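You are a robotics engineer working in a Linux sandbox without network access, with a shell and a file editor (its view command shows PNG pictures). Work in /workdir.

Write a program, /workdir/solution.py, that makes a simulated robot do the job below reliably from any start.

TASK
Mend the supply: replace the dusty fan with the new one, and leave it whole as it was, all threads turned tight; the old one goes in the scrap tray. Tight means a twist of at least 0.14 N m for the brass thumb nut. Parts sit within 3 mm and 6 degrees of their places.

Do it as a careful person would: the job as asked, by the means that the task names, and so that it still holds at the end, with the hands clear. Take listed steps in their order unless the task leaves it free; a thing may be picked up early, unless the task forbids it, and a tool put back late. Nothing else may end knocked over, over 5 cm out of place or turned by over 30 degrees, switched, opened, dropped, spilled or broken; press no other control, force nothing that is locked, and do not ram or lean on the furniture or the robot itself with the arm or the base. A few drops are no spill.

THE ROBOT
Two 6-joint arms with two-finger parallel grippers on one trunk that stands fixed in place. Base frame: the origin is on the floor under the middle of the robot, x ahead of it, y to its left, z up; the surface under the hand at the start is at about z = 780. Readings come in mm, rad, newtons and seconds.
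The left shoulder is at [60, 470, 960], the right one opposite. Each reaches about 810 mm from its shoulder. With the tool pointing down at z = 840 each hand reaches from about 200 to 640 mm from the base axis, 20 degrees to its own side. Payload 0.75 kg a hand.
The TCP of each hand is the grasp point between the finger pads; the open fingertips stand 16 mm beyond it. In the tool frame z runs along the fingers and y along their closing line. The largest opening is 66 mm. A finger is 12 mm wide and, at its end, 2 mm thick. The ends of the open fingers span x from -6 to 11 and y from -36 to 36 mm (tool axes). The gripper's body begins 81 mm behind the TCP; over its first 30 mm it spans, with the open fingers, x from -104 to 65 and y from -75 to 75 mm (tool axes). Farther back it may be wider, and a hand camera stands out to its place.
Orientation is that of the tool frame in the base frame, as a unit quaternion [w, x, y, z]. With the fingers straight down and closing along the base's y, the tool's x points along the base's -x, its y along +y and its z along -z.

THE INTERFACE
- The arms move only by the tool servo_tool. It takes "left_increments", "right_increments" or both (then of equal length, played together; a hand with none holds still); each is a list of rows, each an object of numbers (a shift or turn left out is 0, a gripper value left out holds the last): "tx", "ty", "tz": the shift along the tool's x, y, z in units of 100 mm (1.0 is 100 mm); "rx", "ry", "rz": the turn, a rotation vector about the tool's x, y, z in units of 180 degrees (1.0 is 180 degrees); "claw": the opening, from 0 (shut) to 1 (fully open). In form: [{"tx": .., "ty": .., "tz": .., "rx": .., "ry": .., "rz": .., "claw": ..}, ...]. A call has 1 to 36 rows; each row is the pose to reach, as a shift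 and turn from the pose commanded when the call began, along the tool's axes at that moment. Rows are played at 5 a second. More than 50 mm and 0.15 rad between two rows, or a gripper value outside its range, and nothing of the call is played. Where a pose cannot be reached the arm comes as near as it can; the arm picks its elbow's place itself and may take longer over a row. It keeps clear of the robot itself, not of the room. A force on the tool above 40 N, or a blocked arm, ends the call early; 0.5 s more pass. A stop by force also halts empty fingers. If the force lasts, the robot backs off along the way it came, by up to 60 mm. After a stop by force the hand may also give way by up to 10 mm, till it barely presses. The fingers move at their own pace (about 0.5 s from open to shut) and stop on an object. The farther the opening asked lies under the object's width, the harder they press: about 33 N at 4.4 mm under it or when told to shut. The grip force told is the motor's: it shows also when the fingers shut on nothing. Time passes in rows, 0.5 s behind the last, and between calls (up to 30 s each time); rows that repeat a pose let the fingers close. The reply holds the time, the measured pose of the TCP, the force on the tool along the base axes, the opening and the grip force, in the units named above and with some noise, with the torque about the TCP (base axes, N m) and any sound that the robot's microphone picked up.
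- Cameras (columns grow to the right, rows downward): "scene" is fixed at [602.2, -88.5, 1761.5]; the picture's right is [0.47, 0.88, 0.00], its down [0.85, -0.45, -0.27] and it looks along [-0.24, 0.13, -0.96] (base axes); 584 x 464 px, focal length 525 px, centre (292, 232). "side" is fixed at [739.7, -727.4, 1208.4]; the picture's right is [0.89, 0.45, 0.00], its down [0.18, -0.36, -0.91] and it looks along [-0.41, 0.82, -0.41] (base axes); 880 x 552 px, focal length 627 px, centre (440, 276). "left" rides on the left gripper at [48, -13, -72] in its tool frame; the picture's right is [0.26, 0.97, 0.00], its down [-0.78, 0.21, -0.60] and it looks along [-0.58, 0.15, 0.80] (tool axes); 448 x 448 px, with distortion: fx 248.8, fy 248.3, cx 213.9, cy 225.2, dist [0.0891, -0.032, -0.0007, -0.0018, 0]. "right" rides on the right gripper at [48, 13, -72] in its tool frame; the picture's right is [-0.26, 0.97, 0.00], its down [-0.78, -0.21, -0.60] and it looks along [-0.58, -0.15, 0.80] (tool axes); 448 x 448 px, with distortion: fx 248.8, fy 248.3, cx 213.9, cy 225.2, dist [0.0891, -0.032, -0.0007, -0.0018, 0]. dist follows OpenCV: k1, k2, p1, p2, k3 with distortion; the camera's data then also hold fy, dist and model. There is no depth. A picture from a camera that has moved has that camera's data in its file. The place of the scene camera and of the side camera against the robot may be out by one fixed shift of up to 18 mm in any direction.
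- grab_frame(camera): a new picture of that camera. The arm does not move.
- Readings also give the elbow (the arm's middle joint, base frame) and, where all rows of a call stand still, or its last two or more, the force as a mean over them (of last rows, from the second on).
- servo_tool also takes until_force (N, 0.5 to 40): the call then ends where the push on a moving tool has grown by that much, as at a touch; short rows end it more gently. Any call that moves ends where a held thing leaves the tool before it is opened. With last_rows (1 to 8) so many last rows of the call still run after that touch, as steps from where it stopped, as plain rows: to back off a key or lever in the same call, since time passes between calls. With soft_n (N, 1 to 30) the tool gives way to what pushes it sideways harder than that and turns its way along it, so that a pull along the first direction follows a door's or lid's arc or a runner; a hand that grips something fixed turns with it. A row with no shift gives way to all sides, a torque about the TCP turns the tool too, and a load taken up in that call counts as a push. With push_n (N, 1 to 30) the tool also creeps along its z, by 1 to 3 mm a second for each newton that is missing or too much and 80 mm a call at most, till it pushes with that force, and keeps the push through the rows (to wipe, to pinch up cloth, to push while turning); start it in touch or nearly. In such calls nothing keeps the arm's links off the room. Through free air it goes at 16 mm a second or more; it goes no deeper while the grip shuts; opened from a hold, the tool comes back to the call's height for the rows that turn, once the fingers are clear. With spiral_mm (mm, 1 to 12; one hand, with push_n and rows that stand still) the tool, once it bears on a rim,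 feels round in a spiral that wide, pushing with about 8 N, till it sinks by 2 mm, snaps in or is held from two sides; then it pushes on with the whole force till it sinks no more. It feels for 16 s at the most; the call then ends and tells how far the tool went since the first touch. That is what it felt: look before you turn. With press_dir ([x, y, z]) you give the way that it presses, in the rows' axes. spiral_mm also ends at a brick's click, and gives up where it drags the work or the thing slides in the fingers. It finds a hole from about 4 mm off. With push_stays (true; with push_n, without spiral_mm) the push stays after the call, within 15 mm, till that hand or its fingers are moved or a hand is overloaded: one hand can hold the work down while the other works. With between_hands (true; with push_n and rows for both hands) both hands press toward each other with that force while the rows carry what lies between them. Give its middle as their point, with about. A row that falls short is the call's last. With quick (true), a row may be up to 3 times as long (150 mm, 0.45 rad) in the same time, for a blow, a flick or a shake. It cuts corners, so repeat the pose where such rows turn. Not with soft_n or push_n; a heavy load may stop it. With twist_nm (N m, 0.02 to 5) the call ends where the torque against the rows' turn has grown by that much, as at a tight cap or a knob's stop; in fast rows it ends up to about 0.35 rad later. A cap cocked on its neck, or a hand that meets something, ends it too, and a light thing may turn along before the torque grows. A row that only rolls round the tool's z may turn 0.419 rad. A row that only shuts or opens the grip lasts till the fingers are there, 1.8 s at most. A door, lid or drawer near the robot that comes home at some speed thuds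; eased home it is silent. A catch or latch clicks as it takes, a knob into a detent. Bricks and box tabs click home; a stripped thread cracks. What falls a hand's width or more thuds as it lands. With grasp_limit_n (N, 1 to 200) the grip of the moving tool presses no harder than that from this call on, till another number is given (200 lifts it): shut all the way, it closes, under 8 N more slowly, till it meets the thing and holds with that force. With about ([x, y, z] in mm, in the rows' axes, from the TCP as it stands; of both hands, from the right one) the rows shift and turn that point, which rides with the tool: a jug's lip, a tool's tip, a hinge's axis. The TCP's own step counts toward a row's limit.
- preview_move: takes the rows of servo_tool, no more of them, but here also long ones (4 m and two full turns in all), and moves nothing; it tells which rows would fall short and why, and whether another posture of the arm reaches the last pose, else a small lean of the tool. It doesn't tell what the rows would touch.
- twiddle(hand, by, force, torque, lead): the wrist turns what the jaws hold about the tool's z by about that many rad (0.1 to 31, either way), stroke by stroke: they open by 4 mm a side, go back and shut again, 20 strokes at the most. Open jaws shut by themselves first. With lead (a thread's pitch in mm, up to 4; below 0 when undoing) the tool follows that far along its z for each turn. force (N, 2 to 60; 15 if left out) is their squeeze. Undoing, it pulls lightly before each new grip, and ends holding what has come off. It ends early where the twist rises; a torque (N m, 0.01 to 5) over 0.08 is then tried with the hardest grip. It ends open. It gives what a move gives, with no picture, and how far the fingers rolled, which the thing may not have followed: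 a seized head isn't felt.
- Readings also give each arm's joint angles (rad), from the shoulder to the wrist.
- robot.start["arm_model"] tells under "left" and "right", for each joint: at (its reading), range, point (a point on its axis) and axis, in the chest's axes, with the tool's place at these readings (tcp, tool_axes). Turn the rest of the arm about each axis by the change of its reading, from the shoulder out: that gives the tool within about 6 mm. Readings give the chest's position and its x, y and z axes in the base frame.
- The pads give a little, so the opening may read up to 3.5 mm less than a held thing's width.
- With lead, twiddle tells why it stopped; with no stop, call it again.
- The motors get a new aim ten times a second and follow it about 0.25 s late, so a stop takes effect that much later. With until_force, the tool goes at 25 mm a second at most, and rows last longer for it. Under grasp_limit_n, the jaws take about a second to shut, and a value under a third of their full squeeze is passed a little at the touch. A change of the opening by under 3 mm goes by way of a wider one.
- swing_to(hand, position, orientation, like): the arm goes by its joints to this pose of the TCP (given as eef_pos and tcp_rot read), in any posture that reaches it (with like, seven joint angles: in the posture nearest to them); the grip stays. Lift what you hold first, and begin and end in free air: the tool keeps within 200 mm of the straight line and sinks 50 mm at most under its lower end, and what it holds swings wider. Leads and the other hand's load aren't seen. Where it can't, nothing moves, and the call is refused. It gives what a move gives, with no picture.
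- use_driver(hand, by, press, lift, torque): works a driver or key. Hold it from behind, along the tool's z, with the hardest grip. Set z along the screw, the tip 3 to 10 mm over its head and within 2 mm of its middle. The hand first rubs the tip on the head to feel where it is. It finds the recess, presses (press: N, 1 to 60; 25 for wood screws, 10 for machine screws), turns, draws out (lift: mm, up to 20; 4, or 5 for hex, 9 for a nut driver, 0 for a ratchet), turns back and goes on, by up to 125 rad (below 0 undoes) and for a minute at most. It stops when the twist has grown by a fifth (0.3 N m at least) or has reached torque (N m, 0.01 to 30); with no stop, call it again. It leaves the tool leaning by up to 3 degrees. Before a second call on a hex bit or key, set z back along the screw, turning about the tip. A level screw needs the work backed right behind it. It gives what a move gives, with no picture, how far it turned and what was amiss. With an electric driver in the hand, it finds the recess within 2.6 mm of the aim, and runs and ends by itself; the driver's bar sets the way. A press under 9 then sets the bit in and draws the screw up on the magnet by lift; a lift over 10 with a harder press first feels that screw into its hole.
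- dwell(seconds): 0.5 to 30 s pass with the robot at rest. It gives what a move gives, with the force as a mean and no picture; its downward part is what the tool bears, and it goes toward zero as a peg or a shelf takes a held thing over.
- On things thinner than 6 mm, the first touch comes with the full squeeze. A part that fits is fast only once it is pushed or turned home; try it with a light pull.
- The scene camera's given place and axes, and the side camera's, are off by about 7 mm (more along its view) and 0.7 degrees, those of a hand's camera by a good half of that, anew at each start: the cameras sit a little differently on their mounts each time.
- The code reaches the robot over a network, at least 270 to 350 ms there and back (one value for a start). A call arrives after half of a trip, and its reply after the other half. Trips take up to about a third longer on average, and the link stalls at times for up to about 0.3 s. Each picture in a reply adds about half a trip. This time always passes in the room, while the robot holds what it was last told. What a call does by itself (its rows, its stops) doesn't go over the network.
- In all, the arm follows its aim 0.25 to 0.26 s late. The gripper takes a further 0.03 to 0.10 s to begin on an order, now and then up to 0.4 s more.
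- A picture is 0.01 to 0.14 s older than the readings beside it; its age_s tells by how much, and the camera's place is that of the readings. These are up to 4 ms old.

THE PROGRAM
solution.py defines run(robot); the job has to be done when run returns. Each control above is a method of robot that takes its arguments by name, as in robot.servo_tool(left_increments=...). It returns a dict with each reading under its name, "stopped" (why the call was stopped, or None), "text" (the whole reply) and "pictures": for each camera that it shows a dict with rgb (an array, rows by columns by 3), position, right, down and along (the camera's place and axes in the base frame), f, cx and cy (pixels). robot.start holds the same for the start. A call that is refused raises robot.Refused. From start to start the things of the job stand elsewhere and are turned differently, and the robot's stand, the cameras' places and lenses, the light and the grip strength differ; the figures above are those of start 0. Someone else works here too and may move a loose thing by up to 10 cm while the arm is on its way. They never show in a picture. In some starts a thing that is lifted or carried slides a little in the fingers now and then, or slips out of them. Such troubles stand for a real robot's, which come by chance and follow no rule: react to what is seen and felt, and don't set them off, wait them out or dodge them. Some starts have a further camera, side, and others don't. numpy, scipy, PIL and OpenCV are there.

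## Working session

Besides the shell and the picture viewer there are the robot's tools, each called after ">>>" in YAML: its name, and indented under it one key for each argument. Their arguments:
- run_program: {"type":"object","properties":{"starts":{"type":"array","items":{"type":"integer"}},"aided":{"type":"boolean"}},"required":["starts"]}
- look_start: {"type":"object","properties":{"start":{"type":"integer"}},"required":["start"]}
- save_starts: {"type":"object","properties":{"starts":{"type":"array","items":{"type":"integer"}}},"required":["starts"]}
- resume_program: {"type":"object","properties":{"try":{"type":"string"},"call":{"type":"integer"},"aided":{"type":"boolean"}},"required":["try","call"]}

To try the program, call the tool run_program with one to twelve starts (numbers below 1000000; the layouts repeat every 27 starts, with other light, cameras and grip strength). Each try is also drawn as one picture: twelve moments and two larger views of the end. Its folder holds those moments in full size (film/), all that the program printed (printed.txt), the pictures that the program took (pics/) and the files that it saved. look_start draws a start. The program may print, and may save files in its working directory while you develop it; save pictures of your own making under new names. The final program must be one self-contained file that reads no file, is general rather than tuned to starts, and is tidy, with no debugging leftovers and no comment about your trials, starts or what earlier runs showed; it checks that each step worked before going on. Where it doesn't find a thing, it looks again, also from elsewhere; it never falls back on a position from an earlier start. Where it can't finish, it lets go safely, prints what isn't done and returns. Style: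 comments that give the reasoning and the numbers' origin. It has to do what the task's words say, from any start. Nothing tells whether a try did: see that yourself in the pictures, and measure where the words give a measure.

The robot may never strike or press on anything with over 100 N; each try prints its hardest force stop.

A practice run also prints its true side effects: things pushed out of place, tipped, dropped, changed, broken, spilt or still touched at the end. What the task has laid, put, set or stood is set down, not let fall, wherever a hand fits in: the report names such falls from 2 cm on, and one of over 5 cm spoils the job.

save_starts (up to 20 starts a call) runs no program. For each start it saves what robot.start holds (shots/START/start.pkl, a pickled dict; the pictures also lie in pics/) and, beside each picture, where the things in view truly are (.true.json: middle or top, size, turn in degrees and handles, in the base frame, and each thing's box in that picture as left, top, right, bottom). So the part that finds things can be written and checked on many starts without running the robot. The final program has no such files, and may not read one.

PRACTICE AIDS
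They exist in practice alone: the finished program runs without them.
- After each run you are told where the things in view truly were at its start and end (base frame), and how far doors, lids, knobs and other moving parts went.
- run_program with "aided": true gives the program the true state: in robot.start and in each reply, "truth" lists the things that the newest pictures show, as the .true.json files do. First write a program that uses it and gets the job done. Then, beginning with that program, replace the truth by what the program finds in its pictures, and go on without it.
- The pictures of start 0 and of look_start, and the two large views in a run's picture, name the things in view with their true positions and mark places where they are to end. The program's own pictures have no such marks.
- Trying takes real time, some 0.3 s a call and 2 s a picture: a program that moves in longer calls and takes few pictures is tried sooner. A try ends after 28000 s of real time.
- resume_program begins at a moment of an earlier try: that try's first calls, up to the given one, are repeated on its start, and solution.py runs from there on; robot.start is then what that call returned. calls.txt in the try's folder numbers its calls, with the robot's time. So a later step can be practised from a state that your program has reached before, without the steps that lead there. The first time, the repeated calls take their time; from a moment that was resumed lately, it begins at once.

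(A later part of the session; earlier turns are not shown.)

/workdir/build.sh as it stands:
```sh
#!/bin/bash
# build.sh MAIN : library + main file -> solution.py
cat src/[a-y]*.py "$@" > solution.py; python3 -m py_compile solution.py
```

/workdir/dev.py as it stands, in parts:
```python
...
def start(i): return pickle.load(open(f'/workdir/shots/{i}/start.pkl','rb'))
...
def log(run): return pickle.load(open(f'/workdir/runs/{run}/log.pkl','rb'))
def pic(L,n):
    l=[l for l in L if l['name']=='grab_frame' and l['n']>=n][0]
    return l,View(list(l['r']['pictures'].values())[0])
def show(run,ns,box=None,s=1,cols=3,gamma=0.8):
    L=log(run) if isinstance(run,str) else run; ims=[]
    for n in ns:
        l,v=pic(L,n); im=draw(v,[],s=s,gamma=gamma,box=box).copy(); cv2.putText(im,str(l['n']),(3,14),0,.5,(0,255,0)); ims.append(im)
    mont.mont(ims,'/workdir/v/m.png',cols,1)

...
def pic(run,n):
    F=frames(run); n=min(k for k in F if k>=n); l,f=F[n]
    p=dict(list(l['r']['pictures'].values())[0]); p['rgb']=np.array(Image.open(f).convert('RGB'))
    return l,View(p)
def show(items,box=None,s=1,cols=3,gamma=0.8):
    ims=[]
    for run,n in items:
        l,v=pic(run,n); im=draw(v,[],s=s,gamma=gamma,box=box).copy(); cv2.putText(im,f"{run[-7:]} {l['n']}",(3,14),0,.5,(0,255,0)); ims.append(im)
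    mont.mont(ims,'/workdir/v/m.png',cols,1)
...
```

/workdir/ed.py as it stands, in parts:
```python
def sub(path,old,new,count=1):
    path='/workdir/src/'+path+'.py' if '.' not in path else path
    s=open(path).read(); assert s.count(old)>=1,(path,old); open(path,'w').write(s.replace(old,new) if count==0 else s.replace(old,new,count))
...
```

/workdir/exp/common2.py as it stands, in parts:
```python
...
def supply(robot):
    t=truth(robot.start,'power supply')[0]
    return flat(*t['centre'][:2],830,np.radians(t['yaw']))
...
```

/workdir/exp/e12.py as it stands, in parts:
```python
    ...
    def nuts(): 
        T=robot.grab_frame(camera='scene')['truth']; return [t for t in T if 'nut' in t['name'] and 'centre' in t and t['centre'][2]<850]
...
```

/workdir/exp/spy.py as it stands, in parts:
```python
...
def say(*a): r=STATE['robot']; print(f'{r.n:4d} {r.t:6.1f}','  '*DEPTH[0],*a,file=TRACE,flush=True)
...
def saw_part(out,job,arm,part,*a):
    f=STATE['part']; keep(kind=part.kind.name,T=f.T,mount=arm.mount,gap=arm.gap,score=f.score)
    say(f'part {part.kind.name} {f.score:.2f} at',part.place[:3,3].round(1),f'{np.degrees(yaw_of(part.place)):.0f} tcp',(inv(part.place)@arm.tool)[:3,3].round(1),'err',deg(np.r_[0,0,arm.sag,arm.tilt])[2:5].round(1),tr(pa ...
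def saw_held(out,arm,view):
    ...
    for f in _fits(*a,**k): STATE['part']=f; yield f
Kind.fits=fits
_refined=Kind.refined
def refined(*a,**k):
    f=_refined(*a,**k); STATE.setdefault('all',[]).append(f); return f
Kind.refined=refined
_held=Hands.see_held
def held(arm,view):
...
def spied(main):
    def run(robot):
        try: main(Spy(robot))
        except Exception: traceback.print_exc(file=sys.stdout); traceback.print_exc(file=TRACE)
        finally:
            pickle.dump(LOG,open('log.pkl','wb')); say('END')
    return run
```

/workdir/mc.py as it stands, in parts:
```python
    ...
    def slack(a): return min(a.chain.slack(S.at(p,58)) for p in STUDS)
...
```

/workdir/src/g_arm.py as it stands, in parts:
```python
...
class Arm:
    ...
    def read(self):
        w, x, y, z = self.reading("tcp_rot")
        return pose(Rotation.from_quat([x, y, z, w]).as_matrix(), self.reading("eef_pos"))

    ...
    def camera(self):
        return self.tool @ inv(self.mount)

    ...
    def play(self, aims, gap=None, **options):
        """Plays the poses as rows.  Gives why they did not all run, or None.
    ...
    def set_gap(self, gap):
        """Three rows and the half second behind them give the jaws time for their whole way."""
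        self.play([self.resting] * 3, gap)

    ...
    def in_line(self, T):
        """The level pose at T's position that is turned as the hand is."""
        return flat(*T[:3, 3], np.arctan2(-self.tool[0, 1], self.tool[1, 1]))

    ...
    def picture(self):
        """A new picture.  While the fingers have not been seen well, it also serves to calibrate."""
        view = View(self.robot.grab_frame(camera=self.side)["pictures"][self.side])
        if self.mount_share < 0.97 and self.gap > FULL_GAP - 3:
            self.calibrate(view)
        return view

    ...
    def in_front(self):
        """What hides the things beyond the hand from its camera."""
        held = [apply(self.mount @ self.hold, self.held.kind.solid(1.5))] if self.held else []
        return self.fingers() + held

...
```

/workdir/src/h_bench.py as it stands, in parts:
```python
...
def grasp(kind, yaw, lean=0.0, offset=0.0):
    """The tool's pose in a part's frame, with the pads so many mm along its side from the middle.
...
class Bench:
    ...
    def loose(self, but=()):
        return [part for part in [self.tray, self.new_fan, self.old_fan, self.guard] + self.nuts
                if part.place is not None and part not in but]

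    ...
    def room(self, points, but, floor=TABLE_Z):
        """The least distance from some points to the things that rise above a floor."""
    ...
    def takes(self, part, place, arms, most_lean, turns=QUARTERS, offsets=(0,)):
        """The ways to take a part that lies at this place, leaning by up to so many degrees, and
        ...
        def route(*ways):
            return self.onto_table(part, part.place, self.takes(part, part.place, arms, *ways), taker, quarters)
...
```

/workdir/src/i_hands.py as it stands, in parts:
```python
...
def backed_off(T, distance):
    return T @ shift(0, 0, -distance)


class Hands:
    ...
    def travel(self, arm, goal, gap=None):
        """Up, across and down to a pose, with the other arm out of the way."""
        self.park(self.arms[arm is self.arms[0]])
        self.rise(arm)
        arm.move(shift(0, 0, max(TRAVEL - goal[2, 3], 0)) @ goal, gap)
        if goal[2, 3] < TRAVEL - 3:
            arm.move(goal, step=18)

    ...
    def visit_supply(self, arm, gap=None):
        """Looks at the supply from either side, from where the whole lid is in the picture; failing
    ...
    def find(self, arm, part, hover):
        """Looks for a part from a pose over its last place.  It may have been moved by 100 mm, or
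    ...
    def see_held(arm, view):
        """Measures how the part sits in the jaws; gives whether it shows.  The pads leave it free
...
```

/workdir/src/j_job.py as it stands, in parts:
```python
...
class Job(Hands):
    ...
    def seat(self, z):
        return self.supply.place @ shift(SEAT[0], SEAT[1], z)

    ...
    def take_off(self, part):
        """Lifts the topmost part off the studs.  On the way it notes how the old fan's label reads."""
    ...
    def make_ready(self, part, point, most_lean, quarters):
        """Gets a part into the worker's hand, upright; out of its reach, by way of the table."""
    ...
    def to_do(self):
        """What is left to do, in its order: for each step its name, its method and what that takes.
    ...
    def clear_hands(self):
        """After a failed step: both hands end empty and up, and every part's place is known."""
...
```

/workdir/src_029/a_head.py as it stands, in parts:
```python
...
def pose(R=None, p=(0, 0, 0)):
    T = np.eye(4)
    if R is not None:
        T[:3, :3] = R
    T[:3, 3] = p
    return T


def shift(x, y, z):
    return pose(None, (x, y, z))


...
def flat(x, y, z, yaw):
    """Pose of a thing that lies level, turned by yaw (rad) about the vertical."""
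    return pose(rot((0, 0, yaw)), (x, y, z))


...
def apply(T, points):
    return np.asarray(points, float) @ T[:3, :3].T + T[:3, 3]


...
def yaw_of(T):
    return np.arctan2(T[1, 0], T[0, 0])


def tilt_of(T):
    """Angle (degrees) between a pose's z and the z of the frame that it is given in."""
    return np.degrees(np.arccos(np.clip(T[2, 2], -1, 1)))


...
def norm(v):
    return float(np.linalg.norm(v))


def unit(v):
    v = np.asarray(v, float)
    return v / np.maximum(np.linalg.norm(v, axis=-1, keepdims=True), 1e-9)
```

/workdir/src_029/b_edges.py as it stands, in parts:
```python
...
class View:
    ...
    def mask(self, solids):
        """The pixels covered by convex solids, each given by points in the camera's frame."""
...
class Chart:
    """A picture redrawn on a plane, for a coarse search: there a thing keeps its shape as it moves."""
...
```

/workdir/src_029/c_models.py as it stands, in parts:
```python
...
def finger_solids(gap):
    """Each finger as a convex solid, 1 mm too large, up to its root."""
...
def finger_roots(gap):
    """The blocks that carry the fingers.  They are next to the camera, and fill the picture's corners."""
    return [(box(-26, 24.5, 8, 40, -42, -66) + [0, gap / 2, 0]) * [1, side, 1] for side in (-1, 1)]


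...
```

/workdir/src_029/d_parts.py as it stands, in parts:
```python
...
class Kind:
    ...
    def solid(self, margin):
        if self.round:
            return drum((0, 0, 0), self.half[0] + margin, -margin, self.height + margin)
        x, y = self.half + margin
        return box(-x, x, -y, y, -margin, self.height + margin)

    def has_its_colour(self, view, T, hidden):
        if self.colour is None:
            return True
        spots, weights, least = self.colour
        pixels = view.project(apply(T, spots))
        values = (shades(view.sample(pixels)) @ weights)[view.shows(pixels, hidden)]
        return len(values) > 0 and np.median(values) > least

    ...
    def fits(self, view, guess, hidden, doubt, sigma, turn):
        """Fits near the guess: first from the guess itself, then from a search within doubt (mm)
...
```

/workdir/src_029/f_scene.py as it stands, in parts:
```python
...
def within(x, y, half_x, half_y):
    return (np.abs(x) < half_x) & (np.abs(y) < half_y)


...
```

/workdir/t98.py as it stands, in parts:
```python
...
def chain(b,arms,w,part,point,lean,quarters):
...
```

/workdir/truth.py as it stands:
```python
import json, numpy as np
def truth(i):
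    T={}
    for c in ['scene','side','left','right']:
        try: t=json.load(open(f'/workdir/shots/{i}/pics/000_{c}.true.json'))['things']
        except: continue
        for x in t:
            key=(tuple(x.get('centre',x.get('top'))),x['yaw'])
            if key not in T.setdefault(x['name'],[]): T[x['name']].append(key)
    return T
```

View /workdir/v/m.png

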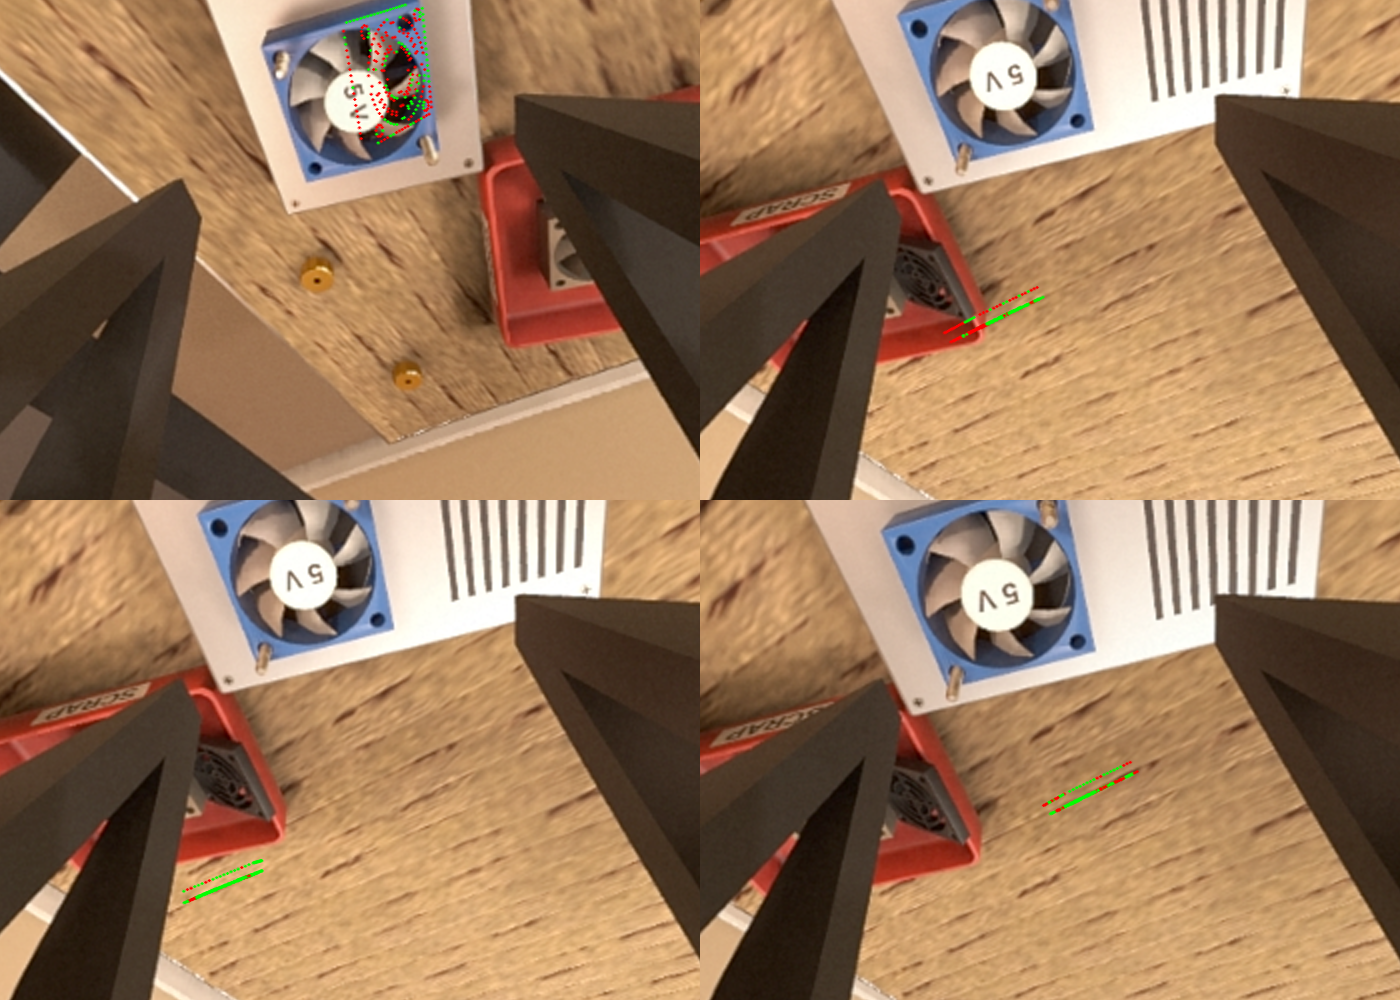

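```bash
cd /workdir && cp -r src src_034 && cat ed.py && cat > p1.py <<'E'
from ed import sub
sub('d_parts','''class Kind:
''','''# Tilts of up to 45 degrees in all directions, about 15 degrees apart; a fit makes up the rest.
TILTS = [pose(rot(np.radians(angle) * rot((0, 0, 2 * np.pi * k / count))[0]))
         for angle, count in ((0, 1), (15, 6), (30, 12), (45, 16)) for k in range(count)]


def faces_camera(T):
    """Seen from over 63 degrees aside, a top shrinks to a line that any streak in the wood fits."""
    return unit(inv(T)[:3, 3])[2] > 0.45


class Kind:
''')
sub('d_parts','''        yield from sorted(found, key=lambda fit: -fit.score)

''','''        yield from sorted(found, key=lambda fit: -fit.score)

    def tumbled_fits(self, view, guess, hidden, doubt):
        """As fits, for a square part that has fallen and may be propped on other things.  A search
        in the guess's plane comes near it even then, and the tilts are tried at the best places."""
        def refined(T):
            for _ in range(2):      # the edges that show change with the tilt
                fit = self.refined(view, T, hidden, (30, 30, 15, 10, 10, 10), T)
                T = fit.T
            fit.score *= faces_camera(T)
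            return fit

        def search(T, moves, reach, count):
            poses = [T @ top @ move @ flat(0, 0, -self.height, turn) for move in moves
                     for turn in np.radians(np.arange(-45, 45, 7.5))]
            chart = Chart(view, T @ top, reach + 1.8 * self.half[0] + 30, hidden)
            return chart.search(self.edges_from(inv(T)[:3, 3]), filter(faces_camera, poses), reach, count)
        top = shift(0, 0, self.height)
        yield refined(guess)
        for spot in search(guess, [shift(0, 0, rise) for rise in (0, 12, 24)], doubt, 8):
            yield from map(refined, search(spot, TILTS, 10, 1))

''')
sub('h_bench','''        self.place = place      # where it was last seen lying; None while it is mounted or held
''','''        self.place = place      # where it was last seen lying; None while it is mounted or held
        self.tumbled = False    # it has fallen there, and need not lie level

    @property
    def propped(self):
        """Does it rest on another thing?  The 10 mm allow for the readings' errors."""
        return apply(self.place, self.kind.solid(0))[:, 2].max() > TABLE_Z + self.kind.height + 10
''')
sub('h_bench','''        boxes += [(part.place, part.kind.half, part.kind.height) for part in self.loose(but)]
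''','''        boxes += [(part.place, part.kind.half, part.kind.height) for part in self.loose(but + [self.tray])]
        boxes += [(self.tray.place @ shift(*middle, 0), half, TRAY_HEIGHT) for middle, half in TRAY_WALLS]
''')
sub('h_bench','''        return self.room(points, [part], place[2, 3]).min() if body[:, 2].min() > TABLE_Z + 8 else 0
''','''        floor = apply(place, part.kind.solid(0))[:, 2].min()
        grounded = body[:, 2].min() < TABLE_Z + 8 or (on_table and points[:, 2].min() < floor - 3)
        return 0 if grounded else self.room(points, [part], floor).min()
''')
sub('c_models','''TRAY_HALF, TRAY_HEIGHT, TRAY_FLOOR = (65.0, 55.0), 28.0, 4.0
''','''TRAY_HALF, TRAY_HEIGHT, TRAY_FLOOR = (65.0, 55.0), 28.0, 4.0
# The middle and the half size of each of the tray's walls.
TRAY_WALLS = [wall for side in (-1, 1) for wall in (((63 * side, 0), (2, 55)), ((0, 53 * side), (65, 2)))]
''')
sub('i_hands','''        It has to lie level at that height, as far as the readings' errors tell: they may be out by
        9 degrees, and by 14 mm and a further tenth of the way across from the camera."""
''','''        Unless it has tumbled, it has to lie level at that height, as far as the readings' errors tell:
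        they may be out by 9 degrees, and by 14 mm and a further tenth of the way across from the camera."""
''')
sub('i_hands','''        hidden = view.mask(arm.in_front())
        for fit in part.kind.fits(view, inv(arm.camera) @ place, hidden, doubt, sigma, turn):
            seen = arm.camera @ fit.T
            leeway = 14 + 0.1 * norm((seen - arm.camera)[:2, 3])
            if (fit.score >= least and abs(seen[2, 3] - place[2, 3]) < leeway and tilt_of(seen) < 9
                    and (part.kind is TRAY or all(norm((seen - T)[:3, 3]) > far for T, far in others))
                    and (may_glint or part.kind.has_its_colour(view, fit.T, hidden))):
''','''        hidden = view.mask(arm.in_front())
        search = view, inv(arm.camera) @ place, hidden, doubt
        for fit in part.kind.tumbled_fits(*search) if part.tumbled else part.kind.fits(*search, sigma, turn):
            seen = arm.camera @ fit.T
            lies = (abs(seen[2, 3] - place[2, 3]) < 14 + 0.1 * norm((seen - arm.camera)[:2, 3]) and tilt_of(seen) < 9
                    and (part.kind is TRAY or all(norm((seen - T)[:3, 3]) > far for T, far in others)))
            if (fit.score >= least and (lies or part.tumbled)
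                    and (may_glint or part.kind.has_its_colour(view, fit.T, hidden))):
''')
sub('i_hands','''            if T is not None:
                # A nut is too small''','''            if T is not None and part.tumbled:
                part.place = arm.camera @ T
                return view
            if T is not None:
                # A nut is too small''')
sub('i_hands','''        part.place = None
        return route
''','''        part.place, part.tumbled = None, False
        return route
''')
sub('j_job','''        steps = [(part.place[2, 3] > TABLE_Z + 20, f"pick up the fallen {part.kind.name}", self.pick_up, part)
                 for part in bench.loose()]
''','''        steps = [(part.propped, f"pick up the fallen {part.kind.name}", self.pick_up, part) for part in bench.loose()]
''')
sub('j_job','''        part.place = flat(*last[:2, 3], TABLE_Z, yaw_of(last))
''','''        part.place, part.tumbled = flat(*last[:2, 3], TABLE_Z, yaw_of(last)), not part.kind.round
''')
sub('j_job','''        """Takes a fallen part off the supply and lays it on the table."""
        # A stud may stand in a finger's way: a nut can be taken in any turn, the others off their middle.
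''','''        """Takes a fallen part off whatever it rests on, and lays it on the table."""
        # That may stand in a finger's way: a nut can be taken in any turn, the others off their middle.
''')
sub('j_job','''            return min(self.bench.takes(part, part.place, arms, 8, *ways), key=lambda route: route.cost, default=None)''','''            return min(self.bench.takes(part, part.place, arms, 40, *ways), key=lambda route: route.cost, default=None)''')
E
python3 p1.py && grep -n "room(" src/*.py
```

```text
def sub(path,old,new,count=1):
    path='/workdir/src/'+path+'.py' if '.' not in path else path
    s=open(path).read(); assert s.count(old)>=1,(path,old); open(path,'w').write(s.replace(old,new) if count==0 else s.replace(old,new,count))
def between(path,a,b,new):
    path='/workdir/src/'+path+'.py' if '.' not in path else path
    s=open(path).read(); i=s.index(a); j=s.index(b,i+1) if b else len(s); open(path,'w').write(s[:i]+new+s[j:])
src/h_bench.py:83:    def room(self, points, but, floor=TABLE_Z):
src/h_bench.py:110:        return 0 if grounded else self.room(points, [part], floor).min()
src/h_bench.py:149:        room = np.minimum(self.room(points, [part]), self.bare[::4, ::4][free] + 10) - part.kind.half[0]
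```

```bash
cd /workdir && cat > p2.py <<'E'
from ed import sub
sub('h_bench','''        boxes += [(part.place, part.kind.half, part.kind.height) for part in self.loose(but + [self.tray])]
        boxes += [(self.tray.place @ shift(*middle, 0), half, TRAY_HEIGHT) for middle, half in TRAY_WALLS]
''','''        tray = self.tray.place
        if any(part.place is not None and within(*(inv(tray) @ part.place)[:2, 3], *TRAY_HALF) for part in but):
            # The tray counts as solid, except for a hand that is after a part which has fallen into it.
            boxes += [(tray @ shift(*middle, 0), half, TRAY_HEIGHT) for middle, half in TRAY_WALLS]
            but = but + [self.tray]
        boxes += [(part.place, part.kind.half, part.kind.height) for part in self.loose(but)]
''')
sub('i_hands','''            self.find(arm, part, backed_off(part.place @ (route.grasp if route else grasp(part.kind, 0)), 115))
''','''            upright = flat(*part.place[:3, 3], yaw_of(part.place)) @ grasp(part.kind, 0)
            self.find(arm, part, backed_off(part.place @ route.grasp if route else upright, 115))
''')
E
python3 p2.py; cat > exp/e19.py <<'E'
def main(robot):
    j=Job(robot); seed=int(abs(robot.start['left_eef_pos'][0])*1000+abs(robot.start['left_eef_pos'][1])*10+robot.start['pictures']['scene']['rgb'][::9,::9].sum()); rng=np.random.default_rng(seed)
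    b=j.bench; guard=b.guard
    def where(arm):
        T=robot.grab_frame(camera=arm.side)['truth']+robot.grab_frame(camera='scene')['truth']
        return sorted({(tuple(np.round(t['centre']).tolist()),t.get('tilt')) for t in T if 'guard' in t['name'] and 'centre' in t})
    def target():
        kind=rng.choice(['nut','edge','stack','fan','tray'],p=[.3,.3,.2,.1,.1]); a=rng.uniform(0,6.3); u=np.array([np.cos(a),np.sin(a),0])
        if kind=='nut': p=b.nuts[rng.integers(2)].place[:3,3]+u*rng.uniform(8,28)
        if kind=='edge': p=apply(j.supply.place,u/np.abs(u[:2]/np.array(LID_HALF)).max()+u*rng.uniform(-10,25))
        if kind=='stack': p=apply(j.seat(0),u*rng.uniform(5,45))
        if kind=='fan': p=b.new_fan.place[:3,3]+u*rng.uniform(10,45)
        if kind=='tray': p=apply(b.tray.place,u*rng.uniform(10,80))
        return kind,p
    def drop(arm):
        for _ in range(50):
            kind,p=target(); T=flat(p[0],p[1],TRAVEL,yaw_of(arm.in_line(arm.tool))+rng.uniform(-.7,.7))@DOWN
            if arm.chain.slack(T)>30 and p[0]>300: break
        j.travel(arm,T); A=arm.resting; part=arm.held
        arm.held=None; arm.play([A]*3,part.kind.opening); robot.dwell(seconds=2); arm.held=part
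        say('DROP',kind,p.round(),where(arm)); arm.set_gap(0)
    while j.to_do()[0][0]!='take off the guard':
        name,step,*a=j.to_do()[0]
        try: step(*a)
        except Trouble: j.clear_hands()
    j.take_off(guard); arm=j.worker; drops=0; fails=0
    while drops<7 and fails<3 and robot.t<1300:
        try:
            if arm.held: drops+=1; fails=0; drop(arm)
            j.clear_hands(); j.visit_supply(j.worker,FULL_GAP)
            while j.to_do()[0][0].startswith('pick'):
                name,step,*a=j.to_do()[0]; step(*a)
            j.make_ready(guard,SEAT,8,ACROSS); j.see_held(arm,arm.picture()); say('GOT',drops)
        except Slipped:
            try: j.clear_hands()
            except Trouble: fails+=1
        except Trouble as e: fails+=1
    say('RESULT',drops,fails); print('drops',drops,'fails',fails)
run=spied(main)
E
cat >> exp/spy.py <<'E'
E
python3 - <<'E'
s=open('/workdir/exp/spy.py').read()
s=s.replace('''Kind.fits=fits
''','''Kind.fits=fits
_tumbled=Kind.tumbled_fits
def tumbled(*a,**k):
    for f in _tumbled(*a,**k): STATE['part']=f; yield f
Kind.tumbled_fits=tumbled
''')
s=s.replace("""f'{np.degrees(yaw_of(part.place)):.0f} tcp'""","""f'{np.degrees(yaw_of(part.place)):.0f} tilt {tilt_of(part.place):.0f} tcp'""")
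open('/workdir/exp/spy.py','w').write(s)
E
cat > t103.py <<'E'
from dev import *
import time
for run,ns,c in (('034_start175',(295,298,300,304,307,311,315),(335,-163)),('028_start140',(323,326,356,358,371,375,379),(503,-172))):
    L=log(run)
    for n in ns:
        l,v=pic(run,n); mount=[f['mount'] for k in L for f in k.get('fits',[]) if k['kw']['camera']==l['kw']['camera']][-1]
        hidden=v.mask([apply(mount,s) for s in finger_solids(66)+finger_roots(66)])
        t=time.time(); best=None
        for k,f in enumerate(GUARD.tumbled_fits(v,inv(v.given)@flat(c[0]+40,c[1]-30,780,0),hidden,100)):
            if best is None or f.score>best.score: best=f
            if best.score>=.8: break
        S=v.given@best.T
        print(run,n,k,f'{time.time()-t:.1f}s {best.score:.2f}',S[:3,3].round(),np.degrees(S[:2,2]).round())
E
python3 t103.py; ./build.sh exp/spy.py exp/e19.py && ./lint.sh | tail
```

```text
034_start175 295 1 0.8s 0.90 [ 337. -177.  789.] [-11.  15.]
034_start175 298 1 0.9s 0.82 [ 349. -172.  787.] [-11.  13.]
034_start175 300 8 5.0s 0.75 [ 352. -179.  787.] [-11.  13.]
034_start175 304 1 1.0s 0.86 [ 338. -175.  788.] [-11.  14.]
034_start175 307 3 2.2s 0.81 [ 348. -172.  788.] [-9. 13.]
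034_start175 311 1 1.1s 0.91 [ 341. -178.  787.] [-11.  15.]
034_start175 315 8 5.1s 0.36 [ 370. -187.  785.] [ 9. -5.]
028_start140 323 4 2.8s 0.88 [ 504. -178.  796.] [-11. -29.]
028_start140 326 4 2.8s 0.82 [ 505. -170.  796.] [-11. -30.]
028_start140 356 8 4.6s 0.41 [ 566. -171.  783.] [26. 18.]
028_start140 358 8 4.6s 0.37 [ 559. -118.  796.] [23. 19.]
028_start140 371 8 4.8s 0.38 [ 570. -124.  781.] [20. 21.]
028_start140 375 4 2.9s 0.86 [ 510. -176.  797.] [-11. -31.]
028_start140 379 4 2.9s 0.86 [ 505. -171.  796.] [-11. -30.]
undefined attrs {'sum'}
undefined names {'cv2', 'pickle', 'refusal', 'Rotation', 'contextlib', 'np', 'collections', 'sys', 'itertools', 'trouble', 'traceback'}
unused {'__getattr__', 'mend'}
```

>>> run_program:
  starts: [0,4,8,13,17,22]
  aided: true

```text
start 0: the program ran to its end; ended at 1018 s after 495 calls; force stops 0; side effects: none; picture: runs/035_start0/film.png
truly, at the start (base frame, mm): power supply middle [368.0, -54.0, 822.0], turned -134.0 degrees; new fan middle [567.0, 233.0, 790.0], turned -159.0 degrees; fan guard middle [351.0, -72.0, 853.0], turned -134.0 degrees; brass thumb nut middle [350.0, -43.0, 864.0], turned -134.0 degrees; brass thumb nut middle [351.0, -100.0, 864.0], turned -134.0 degrees; dusty fan middle [351.0, -72.0, 840.0], turned -134.0 degrees; scrap top [492.0, -252.0, 784.0], turned -71.0 degrees; scrap tray middle [492.0, -252.0, 794.0], turned -71.0 degrees
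truly, at the end (base frame, mm): power supply middle [364.0, -54.0, 822.0], turned -132.0 degrees; new fan middle [567.0, 233.0, 790.0], turned -159.0 degrees; fan guard middle [442.0, 59.0, 783.0], turned 143.0 degrees; brass thumb nut middle [298.0, -188.0, 787.0], turned -20.0 degrees; brass thumb nut middle [336.0, -260.0, 787.0], turned -105.0 degrees; dusty fan middle [347.0, -73.0, 840.0], turned -132.0 degrees; scrap top [492.0, -253.0, 784.0], turned -71.0 degrees; scrap tray middle [492.0, -253.0, 794.0], turned -71.0 degrees
truly, parts that move: test key slides from 0 (shut) to 2 (open) mm: -0 at the start, -0 to -0 on the way, -0 at the end
drops 7 fails 0

start 4: the program ran to its end; ended at 1143 s after 473 calls; force stops 0; side effects: none; picture: runs/035_start4/film.png
truly, at the start (base frame, mm): power supply middle [392.0, -16.0, 822.0], turned -114.0 degrees; new fan middle [614.0, 200.0, 790.0], turned -148.0 degrees; fan guard middle [382.0, -38.0, 853.0], turned -114.0 degrees; brass thumb nut middle [372.0, -12.0, 864.0], turned -114.0 degrees; brass thumb nut middle [391.0, -65.0, 864.0], turned -114.0 degrees; dusty fan middle [382.0, -38.0, 840.0], turned -114.0 degrees; scrap top [569.0, -55.0, 784.0], turned 150.0 degrees; scrap tray middle [569.0, -55.0, 794.0], turned 150.0 degrees
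truly, at the end (base frame, mm): power supply middle [387.0, -18.0, 822.0], turned -111.0 degrees; new fan middle [614.0, 200.0, 790.0], turned -148.0 degrees; fan guard middle [309.0, -60.0, 805.0], turned 172.0 degrees; brass thumb nut middle [354.0, -161.0, 787.0], turned 0.0 degrees; brass thumb nut middle [432.0, -171.0, 787.0], turned 10.0 degrees; dusty fan middle [378.0, -41.0, 840.0], turned -112.0 degrees; scrap top [569.0, -55.0, 784.0], turned 150.0 degrees; scrap tray middle [569.0, -55.0, 794.0], turned 150.0 degrees
drops 5 fails 3

start 8: the program ran to its end; ended at 524 s after 234 calls; force stops 0; side effects: none; picture: runs/035_start8/film.png
truly, at the start (base frame, mm): power supply middle [476.0, -70.0, 822.0], turned -112.0 degrees; new fan middle [541.0, 159.0, 790.0], turned -41.0 degrees; fan guard middle [467.0, -93.0, 853.0], turned -112.0 degrees; brass thumb nut middle [456.0, -67.0, 864.0], turned -112.0 degrees; brass thumb nut middle [478.0, -119.0, 864.0], turned -112.0 degrees; dusty fan middle [467.0, -93.0, 840.0], turned -112.0 degrees; scrap top [504.0, -255.0, 784.0], turned -73.0 degrees; scrap tray middle [504.0, -255.0, 794.0], turned -73.0 degrees
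truly, at the end (base frame, mm): power supply middle [474.0, -70.0, 822.0], turned -110.0 degrees; new fan middle [541.0, 159.0, 790.0], turned -41.0 degrees; fan guard middle [514.0, -223.0, 787.0], turned -91.0 degrees; brass thumb nut middle [378.0, -177.0, 787.0], turned -89.0 degrees; brass thumb nut middle [395.0, -347.0, 787.0], turned -78.0 degrees; dusty fan middle [465.0, -95.0, 840.0], turned -110.0 degrees; scrap top [504.0, -255.0, 784.0], turned -73.0 degrees; scrap tray middle [504.0, -255.0, 794.0], turned -73.0 degrees
truly, parts that move: test key slides from 0 (shut) to 2 (open) mm: -0 at the start, -0 to -0 on the way, -0 at the end
drops 2 fails 3

start 13: the program ran to its end; ended at 1225 s after 553 calls; force stops 0; side effects: none; picture: runs/035_start13/film.png
truly, at the start (base frame, mm): power supply middle [329.0, -46.0, 822.0], turned -119.0 degrees; new fan middle [520.0, 168.0, 790.0], turned -30.0 degrees; fan guard middle [317.0, -68.0, 853.0], turned -119.0 degrees; brass thumb nut middle [309.0, -41.0, 864.0], turned -119.0 degrees; brass thumb nut middle [324.0, -95.0, 864.0], turned -119.0 degrees; dusty fan middle [317.0, -68.0, 840.0], turned -119.0 degrees; scrap top [516.0, -75.0, 784.0], turned -48.0 degrees; scrap tray middle [516.0, -75.0, 794.0], turned -48.0 degrees
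truly, at the end (base frame, mm): power supply middle [329.0, -46.0, 822.0], turned -119.0 degrees; new fan middle [520.0, 168.0, 790.0], turned -30.0 degrees; fan guard middle [376.0, -208.0, 794.0], turned 86.0 degrees; brass thumb nut middle [291.0, -187.0, 787.0], turned 2.0 degrees; brass thumb nut middle [372.0, -188.0, 787.0], turned 5.0 degrees; dusty fan middle [316.0, -67.0, 840.0], turned -119.0 degrees; scrap top [516.0, -75.0, 784.0], turned -48.0 degrees; scrap tray middle [516.0, -75.0, 794.0], turned -48.0 degrees
truly, parts that move: test key slides from 0 (shut) to 2 (open) mm: -0 at the start, -0 to -0 on the way, -0 at the end
drops 7 fails 0

start 17: the program ran to its end; ended at 673 s after 315 calls; force stops 0; side effects: none; picture: runs/035_start17/film.png
truly, at the start (base frame, mm): power supply middle [498.0, -120.0, 822.0], turned -137.0 degrees; new fan middle [498.0, 56.0, 790.0], turned -30.0 degrees; fan guard middle [479.0, -137.0, 853.0], turned -137.0 degrees; brass thumb nut middle [480.0, -109.0, 864.0], turned -137.0 degrees; brass thumb nut middle [479.0, -166.0, 864.0], turned -137.0 degrees; dusty fan middle [479.0, -137.0, 840.0], turned -137.0 degrees; scrap top [429.0, -316.0, 784.0], turned -95.0 degrees; scrap tray middle [429.0, -316.0, 794.0], turned -95.0 degrees
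truly, at the end (base frame, mm): power supply middle [497.0, -121.0, 822.0], turned -136.0 degrees; new fan middle [498.0, 56.0, 790.0], turned -30.0 degrees; fan guard middle [412.0, -336.0, 787.0], turned 86.0 degrees; brass thumb nut middle [354.0, -171.0, 787.0], turned -64.0 degrees; brass thumb nut middle [549.0, -217.0, 787.0], turned -114.0 degrees; dusty fan middle [479.0, -138.0, 840.0], turned -136.0 degrees; scrap top [429.0, -316.0, 784.0], turned -95.0 degrees; scrap tray middle [429.0, -316.0, 794.0], turned -95.0 degrees
truly, parts that move: test key slides from 0 (shut) to 2 (open) mm: -0 at the start, -0 to -0 on the way, -0 at the end
drops 4 fails 3

start 22: the program ran to its end; ended at 507 s after 240 calls; force stops 0; side effects: none; picture: runs/035_start22/film.png
truly, at the start (base frame, mm): power supply middle [344.0, -24.0, 822.0], turned -67.0 degrees; new fan middle [566.0, 144.0, 790.0], turned -153.0 degrees; fan guard middle [354.0, -47.0, 853.0], turned -67.0 degrees; brass thumb nut middle [328.0, -36.0, 864.0], turned -67.0 degrees; brass thumb nut middle [380.0, -58.0, 864.0], turned -67.0 degrees; dusty fan middle [354.0, -47.0, 840.0], turned -67.0 degrees; scrap top [497.0, -9.0, 784.0], turned -78.0 degrees; scrap tray middle [497.0, -9.0, 794.0], turned -78.0 degrees
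truly, at the end (base frame, mm): power supply middle [344.0, -24.0, 822.0], turned -68.0 degrees; new fan middle [566.0, 144.0, 790.0], turned -153.0 degrees; fan guard middle [416.0, -10.0, 792.0], turned -168.0 degrees; brass thumb nut middle [363.0, -209.0, 787.0], turned -35.0 degrees; brass thumb nut middle [295.0, -170.0, 787.0], turned 8.0 degrees; dusty fan middle [354.0, -48.0, 840.0], turned -68.0 degrees; scrap top [497.0, -9.0, 784.0], turned -78.0 degrees; scrap tray middle [497.0, -9.0, 794.0], turned -78.0 degrees
truly, parts that move: test key slides from 0 (shut) to 2 (open) mm: -0 at the start, -0 to -0 on the way, -0 at the end
drops 2 fails 3
```

```bash
cd /workdir; for s in 0 4 8 13 17 22; do echo == $s; awk '/DROP/{p=1} p' runs/035_start$s/trace.txt | grep -E "DROP|GOT|pick_up|find_on|gripped|xx (fetch|close_in|grip|lay_aside|move|align|find_on|recover)" | cut -c1-130 | sed 's/   */ /g' | head -48; done
```

```text
== 0
 137 283.8 DROP stack [355. -79. 830.] [((355.0, -70.0, 853.0), 0)]
 171 410.3 find_on_supply guard
 177 430.0 pick_up guard
 186 453.1 gripped 48.8 33.2 [ 0.8 -0. 18. ]
 212 499.9 gripped 48.8 33.1 [ 0.5 -0. 17.1]
 214 503.0 GOT 1
 220 513.0 DROP tray [ 530. -196. 780.] [((605.0, -179.0, 783.0), 180)]
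 246 563.5 gripped 48.8 33.4 [ 3.3 0. 17. ]
 278 620.3 gripped 48.8 32.9 [ 1.1 0. 15.5]
 280 623.2 GOT 2
 286 634.2 DROP nut [ 303. -211. 780.] [((298.0, -224.0, 791.0), 162)]
 293 647.5 pick_up guard
 313 681.8 gripped 49.2 32.6 [14.1 0. 20. ]
 343 734.8 gripped 48.8 33.2 [ 0. -0. 16.7]
 345 737.7 GOT 3
 351 748.5 DROP nut [ 327. -261. 780.] [((358.0, -254.0, 793.0), 158)]
 358 761.4 pick_up guard
 373 789.5 gripped 49.0 33.2 [ 0.9 0. 17.8]
 404 845.3 gripped 48.8 33.2 [-0.2 0. 17.3]
 406 848.3 GOT 4
 412 859.5 DROP stack [ 378. -102. 830.] [((431.0, -166.0, 783.0), 0)]
 441 922.1 gripped 48.8 32.8 [ 0.7 0. 16.4]
 443 925.0 GOT 5
 449 935.7 DROP edge [323. -29. 830.] [((290.0, 16.0, 783.0), 180)]
 480 990.3 gripped 48.8 32.3 [-0.8 -0. 16.2]
 482 993.5 GOT 6
 488 1005.2 DROP stack [361. -39. 830.] [((442.0, 59.0, 783.0), 180)]
== 4
 147 288.6 DROP nut [ 369. -188. 780.] [((374.0, -184.0, 791.0), 18)]
 154 300.6 pick_up guard
 168 327.8 gripped 49.0 33.0 [ 1.5 0. 18.6]
 196 376.8 gripped 49.0 33.0 [ 0.7 0. 17.9]
 198 379.7 GOT 1
 204 390.3 DROP edge [ 375. -112. 830.] [((331.0, -135.0, 791.0), 162)]
 211 402.6 pick_up guard
 230 442.6 gripped 49.0 33.6 [ 9.3 0. 19. ]
 258 494.8 gripped 49.0 33.4 [ 0.3 -0. 16.7]
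 260 497.9 GOT 2
 266 508.8 DROP edge [337. -81. 830.] [((303.0, -163.0, 783.0), 0)]
 286 548.6 gripped 49.0 33.2 [-0.6 0. 16.1]
 288 551.7 GOT 3
 294 562.8 DROP nut [ 343. -150. 780.] [((337.0, -142.0, 792.0), 21)]
 301 574.7 pick_up guard
 323 612.9 gripped 49.0 32.7 [ 1.5 -0. 19.4]
 351 664.9 gripped 49.0 33.3 [-0. 0. 17.2]
 353 668.0 GOT 4
 359 679.0 DROP edge [319. -46. 830.] [((309.0, -60.0, 805.0), 70)]
 390 796.1 find_on_supply guard
 409 871.3 xx find_on_supply the guard is not to be seen
 409 871.3 xx recover the guard is not to be seen
 441 1012.6 xx fetch the guard is not to be seen
 473 1142.2 xx fetch the guard is not to be seen
== 8
 133 270.5 DROP stack [ 491. -129. 830.] [((582.0, -128.0, 783.0), 180)]
 160 317.7 gripped 48.9 32.5 [ 1.8 0. 17.3]
 188 369.6 gripped 48.9 32.7 [ 1. 0. 17.7]
 190 372.6 GOT 1
 196 383.2 DROP tray [ 520. -205. 780.] [((514.0, -223.0, 787.0), 0)]
 212 429.4 xx fetch no hand can get at the guard
 223 476.5 xx fetch no hand can get at the guard
 234 523.3 xx fetch no hand can get at the guard
== 13
 118 247.2 DROP stack [343. -73. 830.] [((343.0, -68.0, 853.0), 0)]
 151 362.9 find_on_supply guard
 156 377.7 pick_up guard
 171 417.1 gripped 48.9 33.3 [ 0.3 -0. 17.9]
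 198 464.3 gripped 48.9 33.2 [ 0.7 0. 18.2]
 200 467.1 GOT 1
 206 477.2 DROP nut [ 378. -199. 780.] [((391.0, -202.0, 793.0), 22)]
 213 488.6 pick_up guard
 227 515.3 gripped 48.9 33.1 [ 0.2 0. 18.1]
 254 560.9 gripped 48.9 32.7 [ 0.6 0. 18.2]
 256 563.9 GOT 2
 262 575.2 DROP stack [342. -96. 830.] [((398.0, -167.0, 792.0), 14)]
 271 593.6 pick_up guard
 287 625.4 gripped 48.9 32.9 [ 1.3 0. 17.3]
 315 674.4 gripped 48.9 32.8 [ 0.2 0. 17.9]
 317 677.1 GOT 3
 323 686.9 DROP nut [ 380. -186. 780.] [((400.0, -172.0, 792.0), 14)]
 330 698.2 pick_up guard
 343 723.8 gripped 48.9 33.0 [ 0.5 0. 18.1]
 371 774.2 gripped 48.9 33.1 [ 0.5 0. 16.6]
 373 777.2 GOT 4
 379 788.5 DROP stack [333. -69. 830.] [((331.0, -62.0, 853.0), 0)]
 412 904.7 find_on_supply guard
 417 918.9 pick_up guard
 428 940.9 gripped 49.1 33.0 [-13.7 0. 15.9]
 456 986.4 gripped 48.9 33.4 [ 1. 0. 17.9]
 458 989.4 GOT 5
 464 999.8 DROP stack [318. -81. 830.] [((309.0, -73.0, 853.0), 0)]
 497 1119.4 find_on_supply guard
 502 1134.6 pick_up guard
 513 1157.5 gripped 48.9 32.9 [ 1.7 0. 17.9]
 540 1202.5 gripped 48.9 33.1 [ 0.8 0. 17. ]
 542 1205.3 GOT 6
 548 1216.6 DROP nut [ 375. -206. 780.] [((376.0, -208.0, 794.0), 24)]
== 17
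 131 262.3 DROP edge [ 443. -112. 830.] [((406.0, -60.0, 783.0), 180)]
 166 339.2 gripped 48.6 33.0 [-0.8 -0. 15.8]
 168 342.3 GOT 1
 174 353.2 DROP edge [454. -91. 830.] [((434.0, -71.0, 783.0), 0)]
 199 395.2 gripped 48.6 32.9 [-0.6 0. 17.6]
 201 398.2 GOT 2
 207 409.3 DROP nut [ 558. -236. 780.] [((559.0, -245.0, 793.0), 15)]
 215 423.5 pick_up guard
 231 454.0 gripped 48.6 32.9 [-6.8 0. 17.9]
 263 507.0 gripped 48.6 32.8 [ 0.6 0. 15.9]
 265 509.9 GOT 3
 271 520.5 DROP tray [ 390. -341. 780.] [((412.0, -336.0, 787.0), 0)]
 289 572.2 xx fetch no hand can get at the guard
 302 622.0 xx fetch no hand can get at the guard
 315 671.9 xx fetch no hand can get at the guard
== 22
 131 261.9 DROP stack [310. -20. 830.] [((246.0, -16.0, 783.0), 0)]
 164 345.8 gripped 48.8 33.0 [ 0.6 0. 16.1]
 195 398.6 gripped 48.8 33.2 [ 0.6 -0. 17.9]
 197 401.6 GOT 1
 203 412.1 DROP stack [395. -40. 830.] [((416.0, -10.0, 792.0), 20)]
 213 428.1 pick_up guard
 220 445.0 xx align the guard is not to be seen
 220 445.0 xx close_in the guard is not to be seen
 220 445.0 xx fetch the guard is not to be seen
 220 445.0 xx pick_up the guard is not to be seen
 223 461.4 pick_up guard
 230 473.2 xx align the guard is not to be seen
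 230 473.2 xx close_in the guard is not to be seen
 230 473.2 xx fetch the guard is not to be seen
 230 473.2 xx pick_up the guard is not to be seen
 233 489.4 pick_up guard
 240 506.3 xx align the guard is not to be seen
 240 506.3 xx close_in the guard is not to be seen
 240 506.3 xx fetch the guard is not to be seen
 240 506.3 xx pick_up the guard is not to be seen
```

```bash
cd /workdir; awk '$1>=203 && $1<=223' runs/035_start22/trace.txt | cut -c1-170 | sed 's/   */ /g'; cat > t104.py <<'E'
from dev import *
show([('035_start22',n) for n in (214,218,220)]+[('035_start4',n) for n in (364,367,370,373,376,379)],s=1,cols=3)
E
python3 t104.py
```

```text
 203 412.1 DROP stack [395. -40. 830.] [((416.0, -10.0, 792.0), 20)]
 204 414.8 clear_hands 
 204 414.8 put_away R
 205 416.2 xx put_away the guard slipped out of the right hand
 206 417.6 recover R guard [394.3 -38. 905.3]
 206 417.6 visit_supply R 66.0
 208 422.4 move r [345. -26. 922.] miss [ 0.2 0.1 2.1 0.2 -0.2 0.3] slack 68 lead [-36 -5]
 209 422.4 lid 0.98 tcp [12. -0.3 95.3] tilt 0.6 at [340. -15.] -63 err [ 0.2 -0.2 4.7]
 209 422.4 sits False 0.25 [-0.21 4.12 -4.97 1.6 0.55 0.22]
 209 422.4 find R guard [394.3 -38. 930. ]
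 210 425.0 move r [394. -38. 930.] miss [ 1.9 -0.8 0.1 -0.1 0.1 -0.2] slack 49 lead [-36 -6]
 211 425.0 part guard 0.81 at [409. -0.3 787.1] 16 tilt 19 tcp [-68.8 -35.4 126.9] err [ 0.2 -0.2 4.7] [('guard', [416.0, -10.0, 792.0], -168.0, 20)]
 211 425.0 clear_hands 
 211 425.0 visit_supply R 66.0
 212 428.1 move r [345. -25. 922.] miss [-0.7 -0. -1.6 -0.4 -0. 0.1] slack 69 lead [-38 -8]
 213 428.1 lid 0.97 tcp [11.7 -0.3 90.2] tilt 0.3 at [339. -15.] -63 err [-0. -0.2 4.6]
 213 428.1 pick_up guard
 213 428.1 fetch guard 
 213 428.1 find R guard [418.3 4.5 918.4]
 214 431.5 move r [418. 4. 920.] miss [ 1.9 1.4 6.4 4.5 -3.2 -0.1] slack 10 lead [-34 -2]
 215 431.5 part guard 0.90 at [413.8 -1.8 788.9] 16 tilt 20 tcp [-38.1 3.7 132.4] err [-0. -0.2 4.6] [('guard', [416.0, -10.0, 792.0], -168.0, 20)]
 216 435.3 move r [416. -0. 920.] miss [ 0.6 -0.6 -3.8 -0. -0.1 0. ] slack 12 lead [-38 -5]
 217 437.5 move r [416. -0. 870.] miss [-1.4 -1.3 -2.6 -0.3 0.3 -0.2] slack 23 lead [-40 -8]
 218 437.5 part guard 0.80 at [412.3 -2.1 788.1] 17 tilt 20 tcp [-24.5 -1. 76. ] err [-0. -0.2 4.6] [('guard', [416.0, -10.0, 792.0], -168.0, 20)]
 218 437.5 close_in R 
 219 445.0 move r [415. -1. 833.] miss [-0.2 1.1 -1.2 -0. -0.2 0. ] slack 28 lead [-41 -10]
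 220 445.0 xx see_part the guard is not to be seen
 220 445.0 xx align the guard is not to be seen
 220 445.0 xx close_in the guard is not to be seen
 220 445.0 xx fetch the guard is not to be seen
 220 445.0 xx pick_up the guard is not to be seen
 220 445.0 clear_hands 
 221 459.3 move r [415. 0. 920.] miss [ 0.2 1.3 1. 0.6 -0.4 -0.1] slack 12 lead [-40 -8]
 221 459.3 visit_supply R 66.0
 222 461.4 move r [345. -26. 922.] miss [-0.4 -1.1 -0. 0.3 -0.2 0.2] slack 72 lead [-40 -8]
 223 461.4 lid 0.97 tcp [12.7 -0.8 92.1] tilt 0.3 at [339. -15.] -63 err [ 0.1 -0.2 4.7]
 223 461.4 pick_up guard
 223 461.4 fetch guard 
 223 461.4 find R guard [414.4 0.3 919.6]
```

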